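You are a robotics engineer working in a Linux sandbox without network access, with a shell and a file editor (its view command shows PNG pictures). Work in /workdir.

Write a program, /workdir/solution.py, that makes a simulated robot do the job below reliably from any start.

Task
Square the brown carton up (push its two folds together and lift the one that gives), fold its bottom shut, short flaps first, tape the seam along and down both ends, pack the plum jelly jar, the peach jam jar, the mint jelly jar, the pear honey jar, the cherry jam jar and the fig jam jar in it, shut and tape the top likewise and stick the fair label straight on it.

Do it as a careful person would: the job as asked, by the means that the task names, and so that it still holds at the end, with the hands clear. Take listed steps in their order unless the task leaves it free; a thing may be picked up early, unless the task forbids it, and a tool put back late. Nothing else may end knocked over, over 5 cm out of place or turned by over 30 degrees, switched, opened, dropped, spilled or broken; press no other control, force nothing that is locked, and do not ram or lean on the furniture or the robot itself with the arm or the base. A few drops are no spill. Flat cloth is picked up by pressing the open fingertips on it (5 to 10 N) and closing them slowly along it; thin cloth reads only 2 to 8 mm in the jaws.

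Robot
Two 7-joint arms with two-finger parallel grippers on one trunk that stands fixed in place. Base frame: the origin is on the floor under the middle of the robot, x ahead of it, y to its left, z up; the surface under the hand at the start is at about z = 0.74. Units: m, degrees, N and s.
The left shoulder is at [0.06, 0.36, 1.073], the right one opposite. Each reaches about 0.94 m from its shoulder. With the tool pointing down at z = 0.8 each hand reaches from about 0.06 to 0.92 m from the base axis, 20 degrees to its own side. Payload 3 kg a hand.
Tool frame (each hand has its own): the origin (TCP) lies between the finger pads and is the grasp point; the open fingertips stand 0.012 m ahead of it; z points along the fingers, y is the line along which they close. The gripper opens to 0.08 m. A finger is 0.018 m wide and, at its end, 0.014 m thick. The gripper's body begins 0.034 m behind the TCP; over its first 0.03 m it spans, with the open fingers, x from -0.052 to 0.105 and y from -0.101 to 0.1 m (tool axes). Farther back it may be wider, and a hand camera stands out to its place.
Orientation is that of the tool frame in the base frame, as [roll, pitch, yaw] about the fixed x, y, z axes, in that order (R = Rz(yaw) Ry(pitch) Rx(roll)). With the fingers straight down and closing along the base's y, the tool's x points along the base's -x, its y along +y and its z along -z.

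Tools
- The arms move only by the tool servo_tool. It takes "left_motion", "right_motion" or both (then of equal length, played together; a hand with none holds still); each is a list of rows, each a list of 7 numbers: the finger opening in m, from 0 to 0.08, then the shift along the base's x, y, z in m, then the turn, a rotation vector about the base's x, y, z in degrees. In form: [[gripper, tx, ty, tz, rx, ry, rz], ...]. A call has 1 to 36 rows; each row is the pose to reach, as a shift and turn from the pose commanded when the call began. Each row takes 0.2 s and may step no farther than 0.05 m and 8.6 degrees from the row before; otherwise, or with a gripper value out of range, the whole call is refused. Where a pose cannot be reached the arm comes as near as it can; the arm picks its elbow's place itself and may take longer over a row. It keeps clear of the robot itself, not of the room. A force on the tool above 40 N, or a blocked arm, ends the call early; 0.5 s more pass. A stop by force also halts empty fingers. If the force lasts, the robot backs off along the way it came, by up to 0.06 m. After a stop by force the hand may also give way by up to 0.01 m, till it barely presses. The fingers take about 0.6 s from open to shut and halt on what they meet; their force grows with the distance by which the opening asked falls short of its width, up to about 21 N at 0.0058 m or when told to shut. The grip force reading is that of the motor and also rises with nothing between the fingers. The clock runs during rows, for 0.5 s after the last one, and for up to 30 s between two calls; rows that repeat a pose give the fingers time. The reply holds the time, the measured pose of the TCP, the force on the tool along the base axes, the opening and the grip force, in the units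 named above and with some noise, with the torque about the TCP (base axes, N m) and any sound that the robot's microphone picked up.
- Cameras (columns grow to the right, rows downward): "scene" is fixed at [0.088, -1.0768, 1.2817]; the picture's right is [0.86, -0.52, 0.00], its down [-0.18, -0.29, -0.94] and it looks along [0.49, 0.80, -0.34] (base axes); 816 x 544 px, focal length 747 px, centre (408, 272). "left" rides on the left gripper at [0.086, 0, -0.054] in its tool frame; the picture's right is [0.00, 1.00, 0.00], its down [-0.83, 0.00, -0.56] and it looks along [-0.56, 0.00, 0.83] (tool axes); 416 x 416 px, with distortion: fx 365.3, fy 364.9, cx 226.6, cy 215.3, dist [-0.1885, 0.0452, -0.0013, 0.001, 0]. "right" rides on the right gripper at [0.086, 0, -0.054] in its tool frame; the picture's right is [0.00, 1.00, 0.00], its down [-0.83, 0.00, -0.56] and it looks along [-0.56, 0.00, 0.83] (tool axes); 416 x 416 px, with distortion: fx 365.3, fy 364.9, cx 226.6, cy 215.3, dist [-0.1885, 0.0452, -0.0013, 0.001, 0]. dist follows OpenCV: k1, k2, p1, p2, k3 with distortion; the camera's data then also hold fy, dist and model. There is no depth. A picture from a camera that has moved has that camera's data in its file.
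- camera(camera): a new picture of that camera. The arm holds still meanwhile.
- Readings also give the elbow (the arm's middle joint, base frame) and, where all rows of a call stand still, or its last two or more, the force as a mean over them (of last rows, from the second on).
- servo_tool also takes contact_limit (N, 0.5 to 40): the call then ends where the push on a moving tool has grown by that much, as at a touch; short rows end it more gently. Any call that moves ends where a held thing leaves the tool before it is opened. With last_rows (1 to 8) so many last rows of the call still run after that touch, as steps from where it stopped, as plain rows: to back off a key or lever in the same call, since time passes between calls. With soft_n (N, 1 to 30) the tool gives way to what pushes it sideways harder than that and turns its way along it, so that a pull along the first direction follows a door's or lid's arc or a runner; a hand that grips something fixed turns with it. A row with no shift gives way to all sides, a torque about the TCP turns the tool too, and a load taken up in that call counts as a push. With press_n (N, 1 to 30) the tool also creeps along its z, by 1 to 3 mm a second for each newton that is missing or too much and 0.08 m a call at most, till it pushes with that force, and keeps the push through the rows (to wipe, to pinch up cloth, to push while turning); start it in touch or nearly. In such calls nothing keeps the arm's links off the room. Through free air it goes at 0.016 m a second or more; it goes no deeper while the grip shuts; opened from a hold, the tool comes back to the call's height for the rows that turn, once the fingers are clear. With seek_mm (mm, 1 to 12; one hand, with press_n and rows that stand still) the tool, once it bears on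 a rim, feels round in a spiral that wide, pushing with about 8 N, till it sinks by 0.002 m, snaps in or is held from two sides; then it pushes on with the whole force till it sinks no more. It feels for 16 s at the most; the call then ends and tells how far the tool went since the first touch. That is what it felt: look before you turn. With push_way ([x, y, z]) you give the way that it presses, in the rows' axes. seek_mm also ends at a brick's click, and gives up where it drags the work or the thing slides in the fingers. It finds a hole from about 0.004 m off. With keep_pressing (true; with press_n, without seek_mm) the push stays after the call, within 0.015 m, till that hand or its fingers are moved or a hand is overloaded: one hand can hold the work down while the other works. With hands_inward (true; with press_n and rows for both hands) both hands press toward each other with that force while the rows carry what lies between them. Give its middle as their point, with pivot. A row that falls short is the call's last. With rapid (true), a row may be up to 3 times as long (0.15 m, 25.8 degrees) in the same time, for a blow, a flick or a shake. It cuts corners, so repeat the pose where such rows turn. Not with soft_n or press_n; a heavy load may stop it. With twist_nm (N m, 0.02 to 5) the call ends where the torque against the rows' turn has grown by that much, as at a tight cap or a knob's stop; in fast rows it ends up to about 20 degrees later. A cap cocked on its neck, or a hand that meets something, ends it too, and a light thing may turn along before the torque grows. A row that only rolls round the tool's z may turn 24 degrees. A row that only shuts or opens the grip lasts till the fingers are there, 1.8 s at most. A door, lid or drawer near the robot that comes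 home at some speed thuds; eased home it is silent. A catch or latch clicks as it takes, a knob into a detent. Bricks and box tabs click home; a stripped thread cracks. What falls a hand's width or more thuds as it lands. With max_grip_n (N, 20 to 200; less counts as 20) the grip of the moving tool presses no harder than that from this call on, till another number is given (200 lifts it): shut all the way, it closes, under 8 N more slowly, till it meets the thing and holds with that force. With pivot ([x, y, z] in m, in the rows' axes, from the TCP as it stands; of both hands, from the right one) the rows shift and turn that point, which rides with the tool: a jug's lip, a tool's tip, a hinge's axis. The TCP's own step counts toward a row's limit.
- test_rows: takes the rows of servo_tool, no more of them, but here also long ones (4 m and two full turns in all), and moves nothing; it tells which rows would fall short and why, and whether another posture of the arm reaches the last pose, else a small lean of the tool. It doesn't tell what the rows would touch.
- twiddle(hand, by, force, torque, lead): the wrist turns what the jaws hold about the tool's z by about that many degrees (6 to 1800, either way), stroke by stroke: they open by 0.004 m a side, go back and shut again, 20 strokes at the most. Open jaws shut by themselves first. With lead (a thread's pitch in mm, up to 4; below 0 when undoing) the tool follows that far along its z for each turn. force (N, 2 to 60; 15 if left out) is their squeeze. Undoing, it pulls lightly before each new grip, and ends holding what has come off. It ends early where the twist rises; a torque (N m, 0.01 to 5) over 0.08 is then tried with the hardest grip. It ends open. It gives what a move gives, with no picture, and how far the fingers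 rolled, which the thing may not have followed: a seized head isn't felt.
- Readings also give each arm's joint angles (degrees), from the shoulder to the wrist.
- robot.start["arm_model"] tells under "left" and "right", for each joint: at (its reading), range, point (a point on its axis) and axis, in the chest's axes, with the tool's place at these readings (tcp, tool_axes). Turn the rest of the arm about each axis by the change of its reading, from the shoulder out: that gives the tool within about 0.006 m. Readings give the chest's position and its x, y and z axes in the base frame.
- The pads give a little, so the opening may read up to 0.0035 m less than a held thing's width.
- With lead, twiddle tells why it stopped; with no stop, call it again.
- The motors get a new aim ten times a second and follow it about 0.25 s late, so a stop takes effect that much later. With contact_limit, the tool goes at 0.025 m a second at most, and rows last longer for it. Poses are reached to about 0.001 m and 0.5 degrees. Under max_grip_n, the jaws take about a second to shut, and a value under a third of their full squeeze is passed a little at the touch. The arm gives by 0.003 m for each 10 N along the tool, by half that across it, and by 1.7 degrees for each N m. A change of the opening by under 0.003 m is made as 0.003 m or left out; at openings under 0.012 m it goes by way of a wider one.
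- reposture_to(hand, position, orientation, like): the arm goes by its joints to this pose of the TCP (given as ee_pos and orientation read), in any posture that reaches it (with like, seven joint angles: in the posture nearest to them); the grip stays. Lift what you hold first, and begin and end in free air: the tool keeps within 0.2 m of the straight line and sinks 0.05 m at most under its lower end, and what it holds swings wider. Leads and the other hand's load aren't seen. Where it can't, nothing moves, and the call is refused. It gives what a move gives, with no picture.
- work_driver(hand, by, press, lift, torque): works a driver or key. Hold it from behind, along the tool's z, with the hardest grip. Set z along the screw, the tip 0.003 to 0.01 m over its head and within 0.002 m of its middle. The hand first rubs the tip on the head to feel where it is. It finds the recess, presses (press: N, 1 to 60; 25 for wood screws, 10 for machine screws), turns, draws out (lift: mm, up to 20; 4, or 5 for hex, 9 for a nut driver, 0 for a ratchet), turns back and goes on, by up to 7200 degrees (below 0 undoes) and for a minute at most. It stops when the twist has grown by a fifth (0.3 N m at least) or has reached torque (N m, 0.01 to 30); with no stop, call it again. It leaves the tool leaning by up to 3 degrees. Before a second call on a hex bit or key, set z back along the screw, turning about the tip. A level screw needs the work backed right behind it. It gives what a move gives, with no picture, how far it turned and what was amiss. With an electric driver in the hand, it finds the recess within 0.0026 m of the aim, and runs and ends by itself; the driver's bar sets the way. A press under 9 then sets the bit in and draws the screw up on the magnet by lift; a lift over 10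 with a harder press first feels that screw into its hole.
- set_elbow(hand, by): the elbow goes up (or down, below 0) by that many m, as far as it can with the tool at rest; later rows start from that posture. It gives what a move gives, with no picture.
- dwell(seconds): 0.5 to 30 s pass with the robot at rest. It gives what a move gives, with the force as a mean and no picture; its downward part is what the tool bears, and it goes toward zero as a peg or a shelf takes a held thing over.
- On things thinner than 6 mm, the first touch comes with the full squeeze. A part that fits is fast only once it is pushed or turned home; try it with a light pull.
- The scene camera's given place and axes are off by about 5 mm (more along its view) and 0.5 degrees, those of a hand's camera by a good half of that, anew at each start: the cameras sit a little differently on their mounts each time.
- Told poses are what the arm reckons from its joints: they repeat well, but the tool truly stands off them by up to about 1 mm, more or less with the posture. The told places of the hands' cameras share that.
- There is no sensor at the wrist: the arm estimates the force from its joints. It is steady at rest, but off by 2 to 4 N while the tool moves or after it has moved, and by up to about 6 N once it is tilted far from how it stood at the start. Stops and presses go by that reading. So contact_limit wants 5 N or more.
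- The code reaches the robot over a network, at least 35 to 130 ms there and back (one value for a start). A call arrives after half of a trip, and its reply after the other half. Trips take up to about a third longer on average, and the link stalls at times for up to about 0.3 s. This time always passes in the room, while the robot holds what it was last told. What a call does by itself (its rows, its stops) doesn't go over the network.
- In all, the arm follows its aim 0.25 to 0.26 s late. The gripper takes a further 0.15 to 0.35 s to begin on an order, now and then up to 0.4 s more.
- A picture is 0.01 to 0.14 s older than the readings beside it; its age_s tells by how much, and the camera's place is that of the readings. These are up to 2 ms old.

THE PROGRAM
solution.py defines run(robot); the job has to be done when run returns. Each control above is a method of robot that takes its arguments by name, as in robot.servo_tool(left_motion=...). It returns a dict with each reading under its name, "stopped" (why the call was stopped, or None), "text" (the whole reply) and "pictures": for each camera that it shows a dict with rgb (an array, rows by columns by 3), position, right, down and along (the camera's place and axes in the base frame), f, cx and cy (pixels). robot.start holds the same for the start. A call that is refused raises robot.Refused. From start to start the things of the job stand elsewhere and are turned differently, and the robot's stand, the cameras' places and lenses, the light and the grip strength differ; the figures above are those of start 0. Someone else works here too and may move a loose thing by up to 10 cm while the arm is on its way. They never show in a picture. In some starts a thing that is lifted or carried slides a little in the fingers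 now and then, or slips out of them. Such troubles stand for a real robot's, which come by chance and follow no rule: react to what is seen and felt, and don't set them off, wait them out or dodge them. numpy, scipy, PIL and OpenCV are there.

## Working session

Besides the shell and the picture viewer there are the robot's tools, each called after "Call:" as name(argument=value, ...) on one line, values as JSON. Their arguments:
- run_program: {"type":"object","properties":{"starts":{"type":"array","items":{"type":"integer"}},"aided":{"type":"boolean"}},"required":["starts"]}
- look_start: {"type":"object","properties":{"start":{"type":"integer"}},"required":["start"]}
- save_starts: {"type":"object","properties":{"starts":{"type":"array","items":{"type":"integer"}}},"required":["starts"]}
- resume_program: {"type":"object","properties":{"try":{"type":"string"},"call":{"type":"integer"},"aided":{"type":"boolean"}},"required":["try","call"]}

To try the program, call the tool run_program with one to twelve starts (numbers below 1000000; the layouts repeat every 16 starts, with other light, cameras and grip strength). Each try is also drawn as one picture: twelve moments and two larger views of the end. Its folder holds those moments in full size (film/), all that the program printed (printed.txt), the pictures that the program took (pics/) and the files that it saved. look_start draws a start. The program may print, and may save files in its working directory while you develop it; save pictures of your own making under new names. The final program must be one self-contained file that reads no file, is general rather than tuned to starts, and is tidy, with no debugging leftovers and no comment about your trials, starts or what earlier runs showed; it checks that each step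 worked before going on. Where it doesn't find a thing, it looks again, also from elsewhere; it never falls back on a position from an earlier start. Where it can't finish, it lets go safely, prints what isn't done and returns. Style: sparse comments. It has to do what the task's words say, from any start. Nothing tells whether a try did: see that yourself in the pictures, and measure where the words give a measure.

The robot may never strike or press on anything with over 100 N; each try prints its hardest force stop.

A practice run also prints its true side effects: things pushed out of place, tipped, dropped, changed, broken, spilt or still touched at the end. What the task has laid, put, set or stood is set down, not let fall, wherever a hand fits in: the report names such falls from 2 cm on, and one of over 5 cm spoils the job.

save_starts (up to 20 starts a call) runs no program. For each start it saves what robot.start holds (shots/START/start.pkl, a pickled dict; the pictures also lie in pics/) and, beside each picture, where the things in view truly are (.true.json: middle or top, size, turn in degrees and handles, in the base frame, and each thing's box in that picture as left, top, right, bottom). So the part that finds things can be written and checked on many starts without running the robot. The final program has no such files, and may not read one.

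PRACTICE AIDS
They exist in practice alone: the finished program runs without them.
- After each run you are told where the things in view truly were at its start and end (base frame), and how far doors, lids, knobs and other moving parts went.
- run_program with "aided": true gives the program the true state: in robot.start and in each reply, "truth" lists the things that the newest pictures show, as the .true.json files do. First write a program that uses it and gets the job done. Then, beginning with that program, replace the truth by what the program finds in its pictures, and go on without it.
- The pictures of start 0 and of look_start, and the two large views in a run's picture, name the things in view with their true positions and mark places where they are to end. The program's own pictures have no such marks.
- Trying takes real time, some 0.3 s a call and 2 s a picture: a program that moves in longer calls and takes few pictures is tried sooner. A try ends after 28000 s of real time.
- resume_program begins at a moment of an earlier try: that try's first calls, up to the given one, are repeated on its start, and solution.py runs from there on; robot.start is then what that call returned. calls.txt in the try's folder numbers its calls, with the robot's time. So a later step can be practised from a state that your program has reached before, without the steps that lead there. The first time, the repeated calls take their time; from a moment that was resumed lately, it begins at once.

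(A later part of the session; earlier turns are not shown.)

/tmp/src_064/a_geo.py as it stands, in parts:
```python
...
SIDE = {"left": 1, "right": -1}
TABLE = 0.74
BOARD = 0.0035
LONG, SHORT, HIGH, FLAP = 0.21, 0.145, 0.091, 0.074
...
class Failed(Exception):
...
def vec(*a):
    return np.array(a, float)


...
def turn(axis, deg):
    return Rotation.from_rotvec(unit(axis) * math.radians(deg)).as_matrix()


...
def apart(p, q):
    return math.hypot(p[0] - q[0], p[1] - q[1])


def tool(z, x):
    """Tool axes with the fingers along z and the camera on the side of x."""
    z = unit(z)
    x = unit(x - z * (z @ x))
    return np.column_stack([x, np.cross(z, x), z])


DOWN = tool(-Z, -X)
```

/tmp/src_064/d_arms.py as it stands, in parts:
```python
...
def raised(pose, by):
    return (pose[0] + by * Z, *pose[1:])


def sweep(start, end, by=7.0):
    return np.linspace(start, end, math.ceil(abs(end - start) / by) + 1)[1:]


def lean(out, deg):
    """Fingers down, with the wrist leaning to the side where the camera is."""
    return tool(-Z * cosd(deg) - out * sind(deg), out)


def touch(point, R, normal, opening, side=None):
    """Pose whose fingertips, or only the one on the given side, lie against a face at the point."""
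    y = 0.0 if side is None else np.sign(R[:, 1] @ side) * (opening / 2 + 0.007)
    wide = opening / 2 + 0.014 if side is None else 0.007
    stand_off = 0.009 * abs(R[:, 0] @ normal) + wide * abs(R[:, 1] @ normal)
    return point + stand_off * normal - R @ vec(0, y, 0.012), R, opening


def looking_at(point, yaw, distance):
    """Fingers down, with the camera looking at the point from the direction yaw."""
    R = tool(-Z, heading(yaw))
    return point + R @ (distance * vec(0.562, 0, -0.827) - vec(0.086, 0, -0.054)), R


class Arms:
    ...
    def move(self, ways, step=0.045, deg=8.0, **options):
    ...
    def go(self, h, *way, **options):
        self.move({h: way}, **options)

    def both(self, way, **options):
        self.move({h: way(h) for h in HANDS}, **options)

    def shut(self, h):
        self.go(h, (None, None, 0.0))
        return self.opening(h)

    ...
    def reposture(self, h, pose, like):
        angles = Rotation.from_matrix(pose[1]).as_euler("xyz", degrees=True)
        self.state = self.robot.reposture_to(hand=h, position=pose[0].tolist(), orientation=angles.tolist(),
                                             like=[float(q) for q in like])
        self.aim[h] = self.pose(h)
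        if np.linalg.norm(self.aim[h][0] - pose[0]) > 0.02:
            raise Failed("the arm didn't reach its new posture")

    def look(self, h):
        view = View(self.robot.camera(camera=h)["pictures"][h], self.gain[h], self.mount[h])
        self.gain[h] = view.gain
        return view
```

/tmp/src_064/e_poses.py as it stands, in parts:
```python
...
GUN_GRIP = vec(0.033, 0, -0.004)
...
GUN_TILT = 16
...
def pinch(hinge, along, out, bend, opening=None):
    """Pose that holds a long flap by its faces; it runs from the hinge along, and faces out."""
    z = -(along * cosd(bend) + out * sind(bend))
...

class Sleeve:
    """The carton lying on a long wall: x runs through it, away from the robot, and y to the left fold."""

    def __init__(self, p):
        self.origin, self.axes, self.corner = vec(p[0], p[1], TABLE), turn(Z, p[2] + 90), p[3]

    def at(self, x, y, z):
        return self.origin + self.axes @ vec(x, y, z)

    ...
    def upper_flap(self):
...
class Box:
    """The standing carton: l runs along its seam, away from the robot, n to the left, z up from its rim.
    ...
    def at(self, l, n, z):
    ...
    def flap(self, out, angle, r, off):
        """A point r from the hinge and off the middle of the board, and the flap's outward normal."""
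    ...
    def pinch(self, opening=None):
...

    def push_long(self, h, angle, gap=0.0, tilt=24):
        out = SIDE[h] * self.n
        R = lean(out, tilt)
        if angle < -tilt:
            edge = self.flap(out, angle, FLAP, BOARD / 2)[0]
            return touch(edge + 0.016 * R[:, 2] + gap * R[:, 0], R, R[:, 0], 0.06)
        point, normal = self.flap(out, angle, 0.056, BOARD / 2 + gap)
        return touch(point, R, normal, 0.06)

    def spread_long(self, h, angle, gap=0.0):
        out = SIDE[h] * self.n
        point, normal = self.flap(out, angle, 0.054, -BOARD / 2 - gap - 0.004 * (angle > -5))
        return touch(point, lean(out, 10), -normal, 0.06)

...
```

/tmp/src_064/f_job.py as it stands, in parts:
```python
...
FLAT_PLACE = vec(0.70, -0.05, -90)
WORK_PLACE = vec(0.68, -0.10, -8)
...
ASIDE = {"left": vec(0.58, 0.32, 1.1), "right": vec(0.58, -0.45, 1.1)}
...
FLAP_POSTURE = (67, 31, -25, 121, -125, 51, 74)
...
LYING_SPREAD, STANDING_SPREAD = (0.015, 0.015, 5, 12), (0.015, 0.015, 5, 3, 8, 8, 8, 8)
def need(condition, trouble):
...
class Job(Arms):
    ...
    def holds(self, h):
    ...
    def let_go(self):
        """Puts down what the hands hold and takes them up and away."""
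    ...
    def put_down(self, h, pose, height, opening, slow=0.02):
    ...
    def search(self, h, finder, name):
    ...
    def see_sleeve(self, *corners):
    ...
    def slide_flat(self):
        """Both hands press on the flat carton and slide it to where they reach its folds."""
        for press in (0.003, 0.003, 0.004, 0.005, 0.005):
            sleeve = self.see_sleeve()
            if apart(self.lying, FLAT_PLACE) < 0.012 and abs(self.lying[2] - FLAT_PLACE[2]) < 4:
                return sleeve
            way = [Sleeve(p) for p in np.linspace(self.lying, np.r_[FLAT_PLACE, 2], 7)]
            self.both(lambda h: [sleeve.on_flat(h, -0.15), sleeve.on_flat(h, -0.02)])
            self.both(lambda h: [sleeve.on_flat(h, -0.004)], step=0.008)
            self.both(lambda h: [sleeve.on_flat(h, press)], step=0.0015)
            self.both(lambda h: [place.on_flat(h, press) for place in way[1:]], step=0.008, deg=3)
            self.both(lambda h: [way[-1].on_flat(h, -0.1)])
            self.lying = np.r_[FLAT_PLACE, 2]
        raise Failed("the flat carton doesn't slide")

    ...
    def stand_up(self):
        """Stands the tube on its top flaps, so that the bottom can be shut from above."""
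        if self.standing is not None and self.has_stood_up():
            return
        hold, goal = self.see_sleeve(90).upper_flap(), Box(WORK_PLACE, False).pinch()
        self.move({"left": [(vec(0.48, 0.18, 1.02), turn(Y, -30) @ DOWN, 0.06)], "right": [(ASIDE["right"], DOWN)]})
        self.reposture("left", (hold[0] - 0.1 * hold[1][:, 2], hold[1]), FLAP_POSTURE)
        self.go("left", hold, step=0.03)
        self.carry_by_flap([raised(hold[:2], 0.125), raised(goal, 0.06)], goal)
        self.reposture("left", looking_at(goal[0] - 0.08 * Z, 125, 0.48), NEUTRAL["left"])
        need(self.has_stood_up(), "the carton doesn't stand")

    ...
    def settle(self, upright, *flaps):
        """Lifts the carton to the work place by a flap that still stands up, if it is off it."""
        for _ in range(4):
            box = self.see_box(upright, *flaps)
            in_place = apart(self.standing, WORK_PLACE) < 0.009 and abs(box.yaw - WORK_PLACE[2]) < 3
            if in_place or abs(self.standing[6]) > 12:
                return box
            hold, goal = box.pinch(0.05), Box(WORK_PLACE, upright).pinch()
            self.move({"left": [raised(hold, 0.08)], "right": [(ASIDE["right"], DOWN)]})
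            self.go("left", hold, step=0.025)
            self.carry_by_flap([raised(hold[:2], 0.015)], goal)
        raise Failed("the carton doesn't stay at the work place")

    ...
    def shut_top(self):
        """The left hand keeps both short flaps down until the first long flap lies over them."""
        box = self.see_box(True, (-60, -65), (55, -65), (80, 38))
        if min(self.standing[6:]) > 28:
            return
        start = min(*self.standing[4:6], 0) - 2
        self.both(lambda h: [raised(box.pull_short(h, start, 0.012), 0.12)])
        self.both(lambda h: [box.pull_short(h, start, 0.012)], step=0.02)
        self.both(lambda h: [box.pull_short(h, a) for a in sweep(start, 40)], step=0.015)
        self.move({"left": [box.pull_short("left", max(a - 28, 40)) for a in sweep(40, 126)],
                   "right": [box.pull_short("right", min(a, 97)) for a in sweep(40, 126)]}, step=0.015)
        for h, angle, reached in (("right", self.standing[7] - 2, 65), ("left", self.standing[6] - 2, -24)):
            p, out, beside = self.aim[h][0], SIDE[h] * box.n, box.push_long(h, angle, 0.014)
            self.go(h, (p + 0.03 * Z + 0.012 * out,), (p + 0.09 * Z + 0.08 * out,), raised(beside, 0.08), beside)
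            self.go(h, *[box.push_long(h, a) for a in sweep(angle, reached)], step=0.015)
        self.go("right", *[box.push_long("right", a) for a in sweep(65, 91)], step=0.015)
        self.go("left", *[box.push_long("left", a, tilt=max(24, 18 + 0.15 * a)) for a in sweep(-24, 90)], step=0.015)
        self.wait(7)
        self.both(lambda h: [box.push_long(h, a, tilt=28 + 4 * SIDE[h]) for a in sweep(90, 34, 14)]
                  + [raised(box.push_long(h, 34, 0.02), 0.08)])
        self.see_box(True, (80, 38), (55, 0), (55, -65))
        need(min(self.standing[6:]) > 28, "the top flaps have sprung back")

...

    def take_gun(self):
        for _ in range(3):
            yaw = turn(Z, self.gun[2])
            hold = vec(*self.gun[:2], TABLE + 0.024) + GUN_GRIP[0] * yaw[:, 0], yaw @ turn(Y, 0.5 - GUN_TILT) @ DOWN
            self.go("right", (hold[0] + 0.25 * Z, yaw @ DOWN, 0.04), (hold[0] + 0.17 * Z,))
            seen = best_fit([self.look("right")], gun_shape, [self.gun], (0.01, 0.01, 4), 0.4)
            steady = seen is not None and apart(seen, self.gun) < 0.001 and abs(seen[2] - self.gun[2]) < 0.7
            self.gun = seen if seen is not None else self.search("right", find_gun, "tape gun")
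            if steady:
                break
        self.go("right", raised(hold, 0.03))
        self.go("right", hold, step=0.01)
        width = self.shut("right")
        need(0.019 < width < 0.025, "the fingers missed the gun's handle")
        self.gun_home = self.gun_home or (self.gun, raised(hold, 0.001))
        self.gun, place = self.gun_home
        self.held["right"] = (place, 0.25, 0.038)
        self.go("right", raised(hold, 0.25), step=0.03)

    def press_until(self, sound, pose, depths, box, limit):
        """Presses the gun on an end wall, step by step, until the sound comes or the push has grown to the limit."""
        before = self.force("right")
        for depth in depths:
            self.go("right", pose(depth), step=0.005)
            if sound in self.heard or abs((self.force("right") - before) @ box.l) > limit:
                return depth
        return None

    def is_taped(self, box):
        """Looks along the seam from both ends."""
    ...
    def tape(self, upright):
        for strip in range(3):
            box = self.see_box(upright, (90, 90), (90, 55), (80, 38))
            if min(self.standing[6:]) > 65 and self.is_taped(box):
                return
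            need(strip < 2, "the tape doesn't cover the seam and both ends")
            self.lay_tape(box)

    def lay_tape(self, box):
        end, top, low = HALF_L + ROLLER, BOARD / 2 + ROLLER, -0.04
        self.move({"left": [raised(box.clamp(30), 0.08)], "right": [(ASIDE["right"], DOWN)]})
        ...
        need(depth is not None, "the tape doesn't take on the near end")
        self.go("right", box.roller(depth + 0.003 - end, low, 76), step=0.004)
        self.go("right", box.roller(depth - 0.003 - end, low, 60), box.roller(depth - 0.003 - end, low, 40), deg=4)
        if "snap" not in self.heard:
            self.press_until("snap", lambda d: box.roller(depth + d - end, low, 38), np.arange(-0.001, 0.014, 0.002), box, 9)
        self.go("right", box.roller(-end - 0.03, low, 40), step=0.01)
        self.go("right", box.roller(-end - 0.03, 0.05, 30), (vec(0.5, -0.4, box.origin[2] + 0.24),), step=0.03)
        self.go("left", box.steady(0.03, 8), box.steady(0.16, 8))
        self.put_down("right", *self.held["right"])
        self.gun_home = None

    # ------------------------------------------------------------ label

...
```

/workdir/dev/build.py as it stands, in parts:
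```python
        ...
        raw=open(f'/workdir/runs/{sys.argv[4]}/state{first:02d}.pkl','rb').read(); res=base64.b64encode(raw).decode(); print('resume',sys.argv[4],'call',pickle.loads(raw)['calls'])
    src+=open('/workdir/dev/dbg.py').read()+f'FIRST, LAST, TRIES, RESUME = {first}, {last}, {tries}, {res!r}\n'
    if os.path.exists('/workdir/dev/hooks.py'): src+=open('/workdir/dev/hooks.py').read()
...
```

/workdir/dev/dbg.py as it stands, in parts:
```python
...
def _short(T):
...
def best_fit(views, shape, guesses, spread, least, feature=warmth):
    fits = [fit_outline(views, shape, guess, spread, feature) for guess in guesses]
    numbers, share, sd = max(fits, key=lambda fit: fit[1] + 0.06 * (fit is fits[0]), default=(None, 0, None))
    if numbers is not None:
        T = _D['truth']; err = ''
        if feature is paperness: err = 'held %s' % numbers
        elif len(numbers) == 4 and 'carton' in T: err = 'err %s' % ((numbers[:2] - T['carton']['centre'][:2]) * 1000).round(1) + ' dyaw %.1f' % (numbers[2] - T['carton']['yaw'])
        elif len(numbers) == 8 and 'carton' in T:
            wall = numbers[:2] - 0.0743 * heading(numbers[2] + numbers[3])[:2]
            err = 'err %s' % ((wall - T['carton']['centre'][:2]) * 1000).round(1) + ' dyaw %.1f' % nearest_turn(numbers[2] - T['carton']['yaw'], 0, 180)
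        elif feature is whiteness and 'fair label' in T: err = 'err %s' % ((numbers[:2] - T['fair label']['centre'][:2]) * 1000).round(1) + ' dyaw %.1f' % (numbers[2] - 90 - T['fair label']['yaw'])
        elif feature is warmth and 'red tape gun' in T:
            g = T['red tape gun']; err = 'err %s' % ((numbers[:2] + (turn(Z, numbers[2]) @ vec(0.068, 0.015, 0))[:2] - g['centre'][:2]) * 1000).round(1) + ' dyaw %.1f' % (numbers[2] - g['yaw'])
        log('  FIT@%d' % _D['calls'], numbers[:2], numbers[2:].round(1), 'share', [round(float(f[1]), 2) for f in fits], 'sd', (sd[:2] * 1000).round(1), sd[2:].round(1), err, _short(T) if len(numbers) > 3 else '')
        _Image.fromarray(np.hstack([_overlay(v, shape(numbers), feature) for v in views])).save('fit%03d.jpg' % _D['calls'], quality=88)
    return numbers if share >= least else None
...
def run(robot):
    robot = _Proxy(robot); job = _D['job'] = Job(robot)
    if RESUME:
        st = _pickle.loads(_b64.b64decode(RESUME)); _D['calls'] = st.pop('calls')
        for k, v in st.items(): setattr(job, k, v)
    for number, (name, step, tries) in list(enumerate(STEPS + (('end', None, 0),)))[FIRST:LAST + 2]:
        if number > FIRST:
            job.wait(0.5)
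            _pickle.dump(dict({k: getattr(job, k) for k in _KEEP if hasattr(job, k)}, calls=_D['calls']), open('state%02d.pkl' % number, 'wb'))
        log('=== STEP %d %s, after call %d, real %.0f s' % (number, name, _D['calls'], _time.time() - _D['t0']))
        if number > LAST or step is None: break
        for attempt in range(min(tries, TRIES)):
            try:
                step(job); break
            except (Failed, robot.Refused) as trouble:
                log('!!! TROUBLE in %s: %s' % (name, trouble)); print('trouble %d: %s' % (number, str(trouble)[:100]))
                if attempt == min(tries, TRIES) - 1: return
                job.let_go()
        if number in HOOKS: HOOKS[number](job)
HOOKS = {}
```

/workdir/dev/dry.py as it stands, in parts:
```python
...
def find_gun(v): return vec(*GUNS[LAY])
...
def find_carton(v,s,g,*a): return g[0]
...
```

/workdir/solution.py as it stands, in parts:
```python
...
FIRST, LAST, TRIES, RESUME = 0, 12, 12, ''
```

```bash
cd /workdir && python - <<'E'
p='src/e_poses.py'; s=open(p).read()
a=s.index('    def push_long('); b=s.index('    def spread_long(')
s=s[:a]+'''    def push_long(self, h, angle, gap=0.0):
        out, tilt = SIDE[h] * self.n, max(24, 18 + 0.15 * angle)
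        R = lean(out, tilt)
        if angle < -tilt:
            edge = self.flap(out, angle, FLAP, BOARD / 2)[0]
            return touch(edge + 0.024 * R[:, 2] + gap * R[:, 0], R, R[:, 0], 0.06)
        point, normal = self.flap(out, angle, 0.05, BOARD / 2 + gap)
        return touch(point, R, normal, 0.06)

'''+s[b:]
s=s.replace('''class Sleeve:''','''def gun_hold(gun):
    yaw = turn(Z, gun[2])
    return vec(*gun[:2], TABLE + 0.024) + GUN_GRIP[0] * yaw[:, 0], yaw @ turn(Y, 0.5 - GUN_TILT) @ DOWN


class Sleeve:''')
open(p,'w').write(s)

p='src/f_job.py'; s=open(p).read()
s=s.replace('box.push_long("left", a, tilt=max(24, 18 + 0.15 * a))','box.push_long("left", a)')
s=s.replace('''        self.both(lambda h: [box.push_long(h, a, tilt=28 + 4 * SIDE[h]) for a in sweep(90, 34, 14)]
                  + [raised(box.push_long(h, 34, 0.02), 0.08)])''','''        self.both(lambda h: [box.push_long(h, a) for a in sweep(90, 34, 14)] + [raised(box.push_long(h, 34, 0.02), 0.08)])''')
a=s.index('    def take_gun('); b=s.index('    def press_until(')
s=s[:a]+'''    def hover_over_gun(self):
        for _ in range(4):
            above = gun_hold(self.gun)[0]
            self.go("right", (above + 0.25 * Z, turn(Z, self.gun[2]) @ DOWN, 0.04), (above + 0.17 * Z,))
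            expected, seen = self.gun, find_gun(self.look("right"))
            self.gun = self.search("right", find_gun, "tape gun") if seen is None else seen
            if seen is not None and same_place(seen, expected, 0.004, 2):
                return
        raise Failed("the tape gun isn't seen clearly")

    def take_gun(self):
        self.hover_over_gun()
        hold = gun_hold(self.gun)
        self.go("right", raised(hold, 0.04))
        self.go("right", hold, step=0.005, contact_limit=15)
        need(0.019 < self.shut("right") < 0.025, "the fingers missed the gun's handle")
        if self.gun_home is None:
            self.gun_home = self.gun
        self.gun = self.gun_home
        self.held["right"] = (raised(gun_hold(self.gun), 0.001), 0.15, 0.038)
        self.go("right", raised(hold, 0.15), step=0.03)

    def put_gun_back(self):
        if not self.holds("right"):
            self.take_gun()
        self.put_down("right", *self.held["right"])
        self.gun_home = None

'''+s[b:]
s=s.replace('''            if min(self.standing[6:]) > 65 and self.is_taped(box):
                return
            need(strip < 2, "the tape doesn't cover the seam and both ends")
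            self.lay_tape(box)
''','''            if min(self.standing[6:]) > 65 and self.is_taped(box):
                break
            need(strip < 2, "the tape doesn't cover the seam and both ends")
            self.lay_tape(box)
        if self.gun_home is not None:
            self.put_gun_back()
''')
s=s.replace('''        self.put_down("right", *self.held["right"])
        self.gun_home = None

    # ---''','''        self.put_gun_back()

    # ---''')
s=s.replace('''        hold, goal = self.see_sleeve(90).upper_flap(), Box(WORK_PLACE, False).pinch()
        self.move({"left": [(vec(0.48, 0.18, 1.02), turn(Y, -30) @ DOWN, 0.06)], "right": [(ASIDE["right"], DOWN)]})
        self.reposture("left", (hold[0] - 0.1 * hold[1][:, 2], hold[1]), FLAP_POSTURE)
        self.go("left", hold, step=0.03)
''','''        sleeve = self.see_sleeve(90)
        hold, goal = sleeve.upper_flap(), Box(WORK_PLACE, False).pinch()
        ready = hold[0] - 0.1 * hold[1][:, 2], hold[1]
        self.move({"left": [(vec(0.48, 0.18, 1.05), turn(Y, -30) @ DOWN, 0.06)],
                   "right": [looking_at(sleeve.at(0, -0.02, 0.06), -100, 0.55)]})
        self.reposture("left", raised(ready, 0.07), FLAP_POSTURE)
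        self.go("left", ready, step=0.03)
        seen = find_carton([self.look("right")], lying_shape, [self.lying], LYING_SPREAD)
        need(seen is None or same_place(seen, self.lying, 0.008, 3), "the carton isn't where it was")
        self.move({"left": [hold], "right": [(ASIDE["right"], DOWN)]}, step=0.03)
''')
s=s.replace('if apart(self.lying, FLAT_PLACE) < 0.012 and abs(self.lying[2] - FLAT_PLACE[2]) < 4:','if same_place(self.lying, FLAT_PLACE, 0.012, 4):')
s=s.replace('''            in_place = apart(self.standing, WORK_PLACE) < 0.009 and abs(box.yaw - WORK_PLACE[2]) < 3
            if in_place or abs''','''            if same_place(self.standing, WORK_PLACE, 0.009, 3) or abs''')
open(p,'w').write(s)
p='src/a_geo.py'; s=open(p).read()
s=s.replace('''def tool(z, x):''','''def same_place(p, q, distance, deg):
    """p and q begin with x, y and yaw."""
    return apart(p, q) < distance and abs(p[2] - q[2]) < deg


def tool(z, x):''')
open(p,'w').write(s)
p='dev/dbg.py'; s=open(p).read()
s=s.replace("elif len(numbers) == 4 and 'carton' in T:","elif shape is lying_shape and 'carton' in T:").replace("_short(T) if len(numbers) > 3 else ''","_short(T) if shape is not gun_shape and len(numbers) > 3 else ''")
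open(p,'w').write(s)
E
cat dev/dry.py | head -70; grep -n "put_gun_back" src/f_job.py
```

```text
"""Dry run of the job with ideal perception and a kinematic robot; reports joint margins per step."""
import sys; sys.path.insert(0,'/workdir/dev')
exec(open('/workdir/dev/T.py').read())
import kin, pickle
def margin(A,q):
    m=np.minimum(q-A.rng[:,0],A.rng[:,1]-q); m[3]=min(q[3]-25,A.rng[3,1]-q[3]); return m
def improve(A,q,p,R,n):
    for _ in range(n):
        pp,RR,P,Ax=A.fk(q,True); v=np.linalg.svd(np.vstack([np.cross(Ax,pp-P).T,Ax.T]))[2][-1]
        c=min((0,4,-4),key=lambda s:np.sum(np.exp(-margin(A,q+s*v)/12)))
        if c==0: break
        q2,e=A.ik(p,R,q+c*v,margin=0)
        if e>5e-4: break
        q=q2
    return q
S=pickle.load(open('/workdir/shots/0/start.pkl','rb')); LAY=int(sys.argv[1]) if len(sys.argv)>1 else 0
T=json.load(open(f'/workdir/runs/014_start{LAY}/truth.json'))
class Refused(Exception): pass
class Robot:
    Refused=Refused
    def __init__(s): s.start=S; s.st=dict(S); s.q={h:np.array(S[h+'_joint angles']) for h in HANDS}; s.worst={}; s.n=0
    def rep(s,dt): s.n+=1; s.st=dict(s.st,time=s.st['time']+dt,text='heard: rip snap',stopped=None); return s.st
    def set(s,h,p,R,q0=None):
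        A=kin.ARM[h]; q,e=A.ik(p,R,s.q[h] if q0 is None else np.array(q0,float),margin=0)
        if e<5e-4: q=improve(A,q,p,R,1 if q0 is None else 0)
        s.q[h]=q; m=margin(A,q); v=m.min() if e<5e-4 else -1000*e
        f=sys._getframe(1)
        while f.f_code.co_filename.find('f_job')<0 or f.f_code.co_name in('put_down','<lambda>'): f=f.f_back
        if v<s.worst.get(h,(999,))[0]: s.worst[h]=(round(v),int(m.argmin())+1,f.f_lineno,q.round().astype(int).tolist())
        s.st[h+'_ee_pos']=p; s.st[h+'_orientation']=Rotation.from_matrix(R).as_euler('xyz',degrees=True)
    def servo_tool(s,left_motion=None,right_motion=None,**kw):
        s.st=dict(s.st)
        for h,m in (('left',left_motion),('right',right_motion)):
            if m is None: continue
            n=len(m); assert 1<=n<=36; last=np.zeros(7); p0=np.array(s.st[h+'_ee_pos']); R0=Rotation.from_euler('xyz',s.st[h+'_orientation'],degrees=True)
            for r in map(np.array,m):
                assert 0<=r[0]<=0.08 and np.linalg.norm(r[1:4]-last[1:4])<=0.05
                assert np.degrees((Rotation.from_rotvec(r[4:],degrees=True)*Rotation.from_rotvec(last[4:],degrees=True).inv()).magnitude())<=8.6; last=r
                s.set(h,p0+r[1:4],(Rotation.from_rotvec(r[4:],degrees=True)*R0).as_matrix())
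            s.st[h+'_opening']=r[0]
        return s.rep(0.2*n+0.6)
    def reposture_to(s,hand,position,orientation,like): s.st=dict(s.st); s.set(hand,np.array(position),Rotation.from_euler('xyz',orientation,degrees=True).as_matrix(),like); return s.rep(4)
    def dwell(s,seconds): return s.rep(seconds)
    def camera(s,camera): return dict(pictures={camera:S['pictures'][camera]})
def need(*a): pass
r=Robot(); job=Job(r)
JARS=[vec(*t['centre'][:2],LID) for k,t in T.items() if 'jar' in k]
def find_lids(v): return JARS if job.spots is None else sum(job.spots.values(),[])
def lid_centre(v,g): return g
def find_label(v,z=None): return vec(*T['fair label']['centre'][:2],T['fair label']['yaw']+90) if z is None else np.r_[Box(job.standing,True).at(0,0.034,0)[:2],job.standing[2]]
GUNS=[(.656,-.522,-7),(.763,-.501,-15),(.749,-.504,4),(.746,-.509,-10),(.687,-.514,0),(.769,-.506,-2),(.755,-.523,-3),(.777,-.542,16),(.677,-.522,-16),(.703,-.493,0)]
def find_gun(v): return vec(*GUNS[LAY])
def best_fit(v,s,g,*a): return g[0]
def find_carton(v,s,g,*a): return g[0]
def find_flat_carton(v): return vec(*T['brown carton']['centre'][:2],T['brown carton']['yaw'],2) if job.lying is None else job.lying
def camera_mount(*a): return np.zeros(6),0
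only=[int(a) for a in sys.argv[2:]]
if only: job.standing=np.r_[WORK_PLACE,90,90,90,90,90] if only[0]>3 else None; job.gun=find_gun(0); job.label=find_label(0)
def _bf(v,s,g,*a): return vec(*g[0])
best_fit=_bf
_flip=[0]
def _up(self): self.see_box(False,(90,90)); _flip[0]+=1; return _flip[0]==1
Job.bottom_is_up=_up
def _empty(self): return self.see_box(True,(-60,-65)),SLOTS
Job.empty_slots=_empty
_n=[0]
def _taped(self,box): _is(self,box); _n[0]+=1; return _n[0]%2==0
_is=Job.is_taped; Job.is_taped=_taped
for k,(name,step,_) in enumerate(STEPS):
    if only and k not in only: continue
431:    def put_gun_back(self):
467:            self.put_gun_back()
507:        self.put_gun_back()
```

```bash
cd /workdir && python dev/dry.py 0 2>&1 | cut -c1-220; python dev/dry.py 7 6 11 | cut -c1-220;  python dev/dry.py 1 6 11 | cut -c1-220
```

```text
Traceback (most recent call last):
  File "/workdir/dev/dry.py", line 71, in <module>
    r.worst={}; step(job); print(k,name[:22],'t=%.0f'%r.st['time'],r.worst)
                ~~~~^^^^^
  File "/workdir/src/f_job.py", line 159, in park_jars
    fixtures = feeder_shape(self.label) + gun_shape(self.gun)
                                          ~~~~~~~~~^^^^^^^^^^
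  File "/workdir/src/c_fit.py", line 122, in gun_shape
    drum(o + 0.107 * x + 0.027 * y + 0.004 * Z, p[3], 0.048)]
                                                ~^^^
IndexError: index 3 is out of bounds for axis 0 with size 3
6 taping the bottom t=92 {'left': (24, 4, 506, [25, 46, 9, 49, 1, 82, -67]), 'right': (10, 4, 495, [63, -8, -35, 164, 138, 66, -65])}
11 taping the top t=184 {'left': (36, 4, 506, [26, 46, 7, 61, 2, 71, -68]), 'right': (19, 4, 495, [-59, 55, 72, 155, 127, 41, -105])}
calls 90
6 taping the bottom t=91 {'left': (24, 4, 506, [25, 46, 9, 49, 1, 82, -67]), 'right': (10, 4, 495, [64, -8, -36, 164, 138, 66, -65])}
11 taping the top t=182 {'left': (36, 4, 506, [26, 46, 7, 61, 2, 71, -68]), 'right': (19, 4, 495, [-59, 56, 72, 155, 127, 41, -105])}
calls 90
```

```bash
cd /workdir && sed -i 's/def find_gun(v): return vec(\*GUNS\[LAY\])/def find_gun(v): return vec(*GUNS[LAY],0.054)/' dev/dry.py && python dev/dry.py 0 2>&1 | cut -c1-220; sed -n 495p src/f_job.py
```

```text
0 making room round the  t=90 {'left': (31, 2, 149, [15, 68, 1, 58, -2, 28, 1]), 'right': (35, 4, 68, [-29, 62, 2, 60, -2, 57, -27])}
1 checking the hand came t=104 {'left': (43, 4, 177, [31, 20, -45, 131, 50, 23, -54]), 'right': (34, 4, 177, [-44, 36, 0, 59, 0, 85, -104])}
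2 squaring the carton t=182 {'left': (1, 7, 258, [-15, 42, 59, 124, -109, 53, 118]), 'right': (39, 7, 260, [59, 53, -47, 91, 59, 58, 80])}
3 standing it bottom up t=212 {'left': (23, 4, 294, [-104, 36, 130, 151, -66, 43, 72]), 'right': (54, 4, 300, [-9, -5, 0, 120, 0, 65, -10])}
4 folding the short bott t=237 {'left': (62, 4, 104, [37, 8, -7, 87, 1, 86, -25]), 'right': (22, 4, 329, [12, 63, 5, 47, 8, 74, -69])}
5 folding the long botto t=256 {'left': (52, 4, 343, [19, 33, 12, 77, 19, 62, -77]), 'right': (61, 4, 339, [18, 18, -8, 113, 36, 47, -96])}
6 taping the bottom t=346 {'left': (24, 4, 506, [25, 46, 9, 49, 1, 82, -67]), 'right': (10, 4, 495, [63, -8, -35, 164, 138, 66, -65])}
7 turning the carton ove t=385 {'left': (32, 2, 367, [21, 67, 3, 69, 92, 71, 45]), 'right': (50, 2, 367, [-16, 49, 6, 103, 80, 80, 29])}
8 opening the top t=431 {'left': (29, 4, 318, [34, 52, 3, 54, -1, 73, 28]), 'right': (34, 4, 381, [13, 62, 4, 59, 4, 44, -71])}
9 packing the jars t=562 {'left': (22, 4, 72, [38, 57, 2, 47, -2, 76, -58]), 'right': (34, 4, 200, [-28, 51, 0, 59, 0, 70, -28])}
10 shutting the top t=601 {'left': (49, 2, 394, [29, 50, 3, 80, 17, 46, -79]), 'right': (41, 4, 391, [7, 47, 7, 66, 9, 58, -75])}
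11 taping the top t=691 {'left': (36, 4, 506, [26, 46, 7, 61, 3, 71, -68]), 'right': (14, 4, 495, [-31, 11, 55, 160, 135, 68, -66])}
12 sticking the label on t=766 {'left': (32, 4, 512, [8, 50, -3, 57, 2, 73, 5]), 'right': (26, 4, 553, [3, 59, 37, 51, -20, 92, -141])}
calls 358
        self.go("right", box.roller(-0.106, top + 0.005, 22), box.roller(-end - 0.008, top + 0.002, 45),
```

```bash
cd /workdir && python - <<'E'
p='dev/dbg.py'; s=open(p).read()
s=s.replace('''                if attempt == min(tries, TRIES) - 1: return
                job.let_go()
''','''                job.let_go()
                if attempt == min(tries, TRIES) - 1: return
''')
open(p,'w').write(s)
E
python dev/build.py 0 12 12
```

```text
built 1442 lines
```

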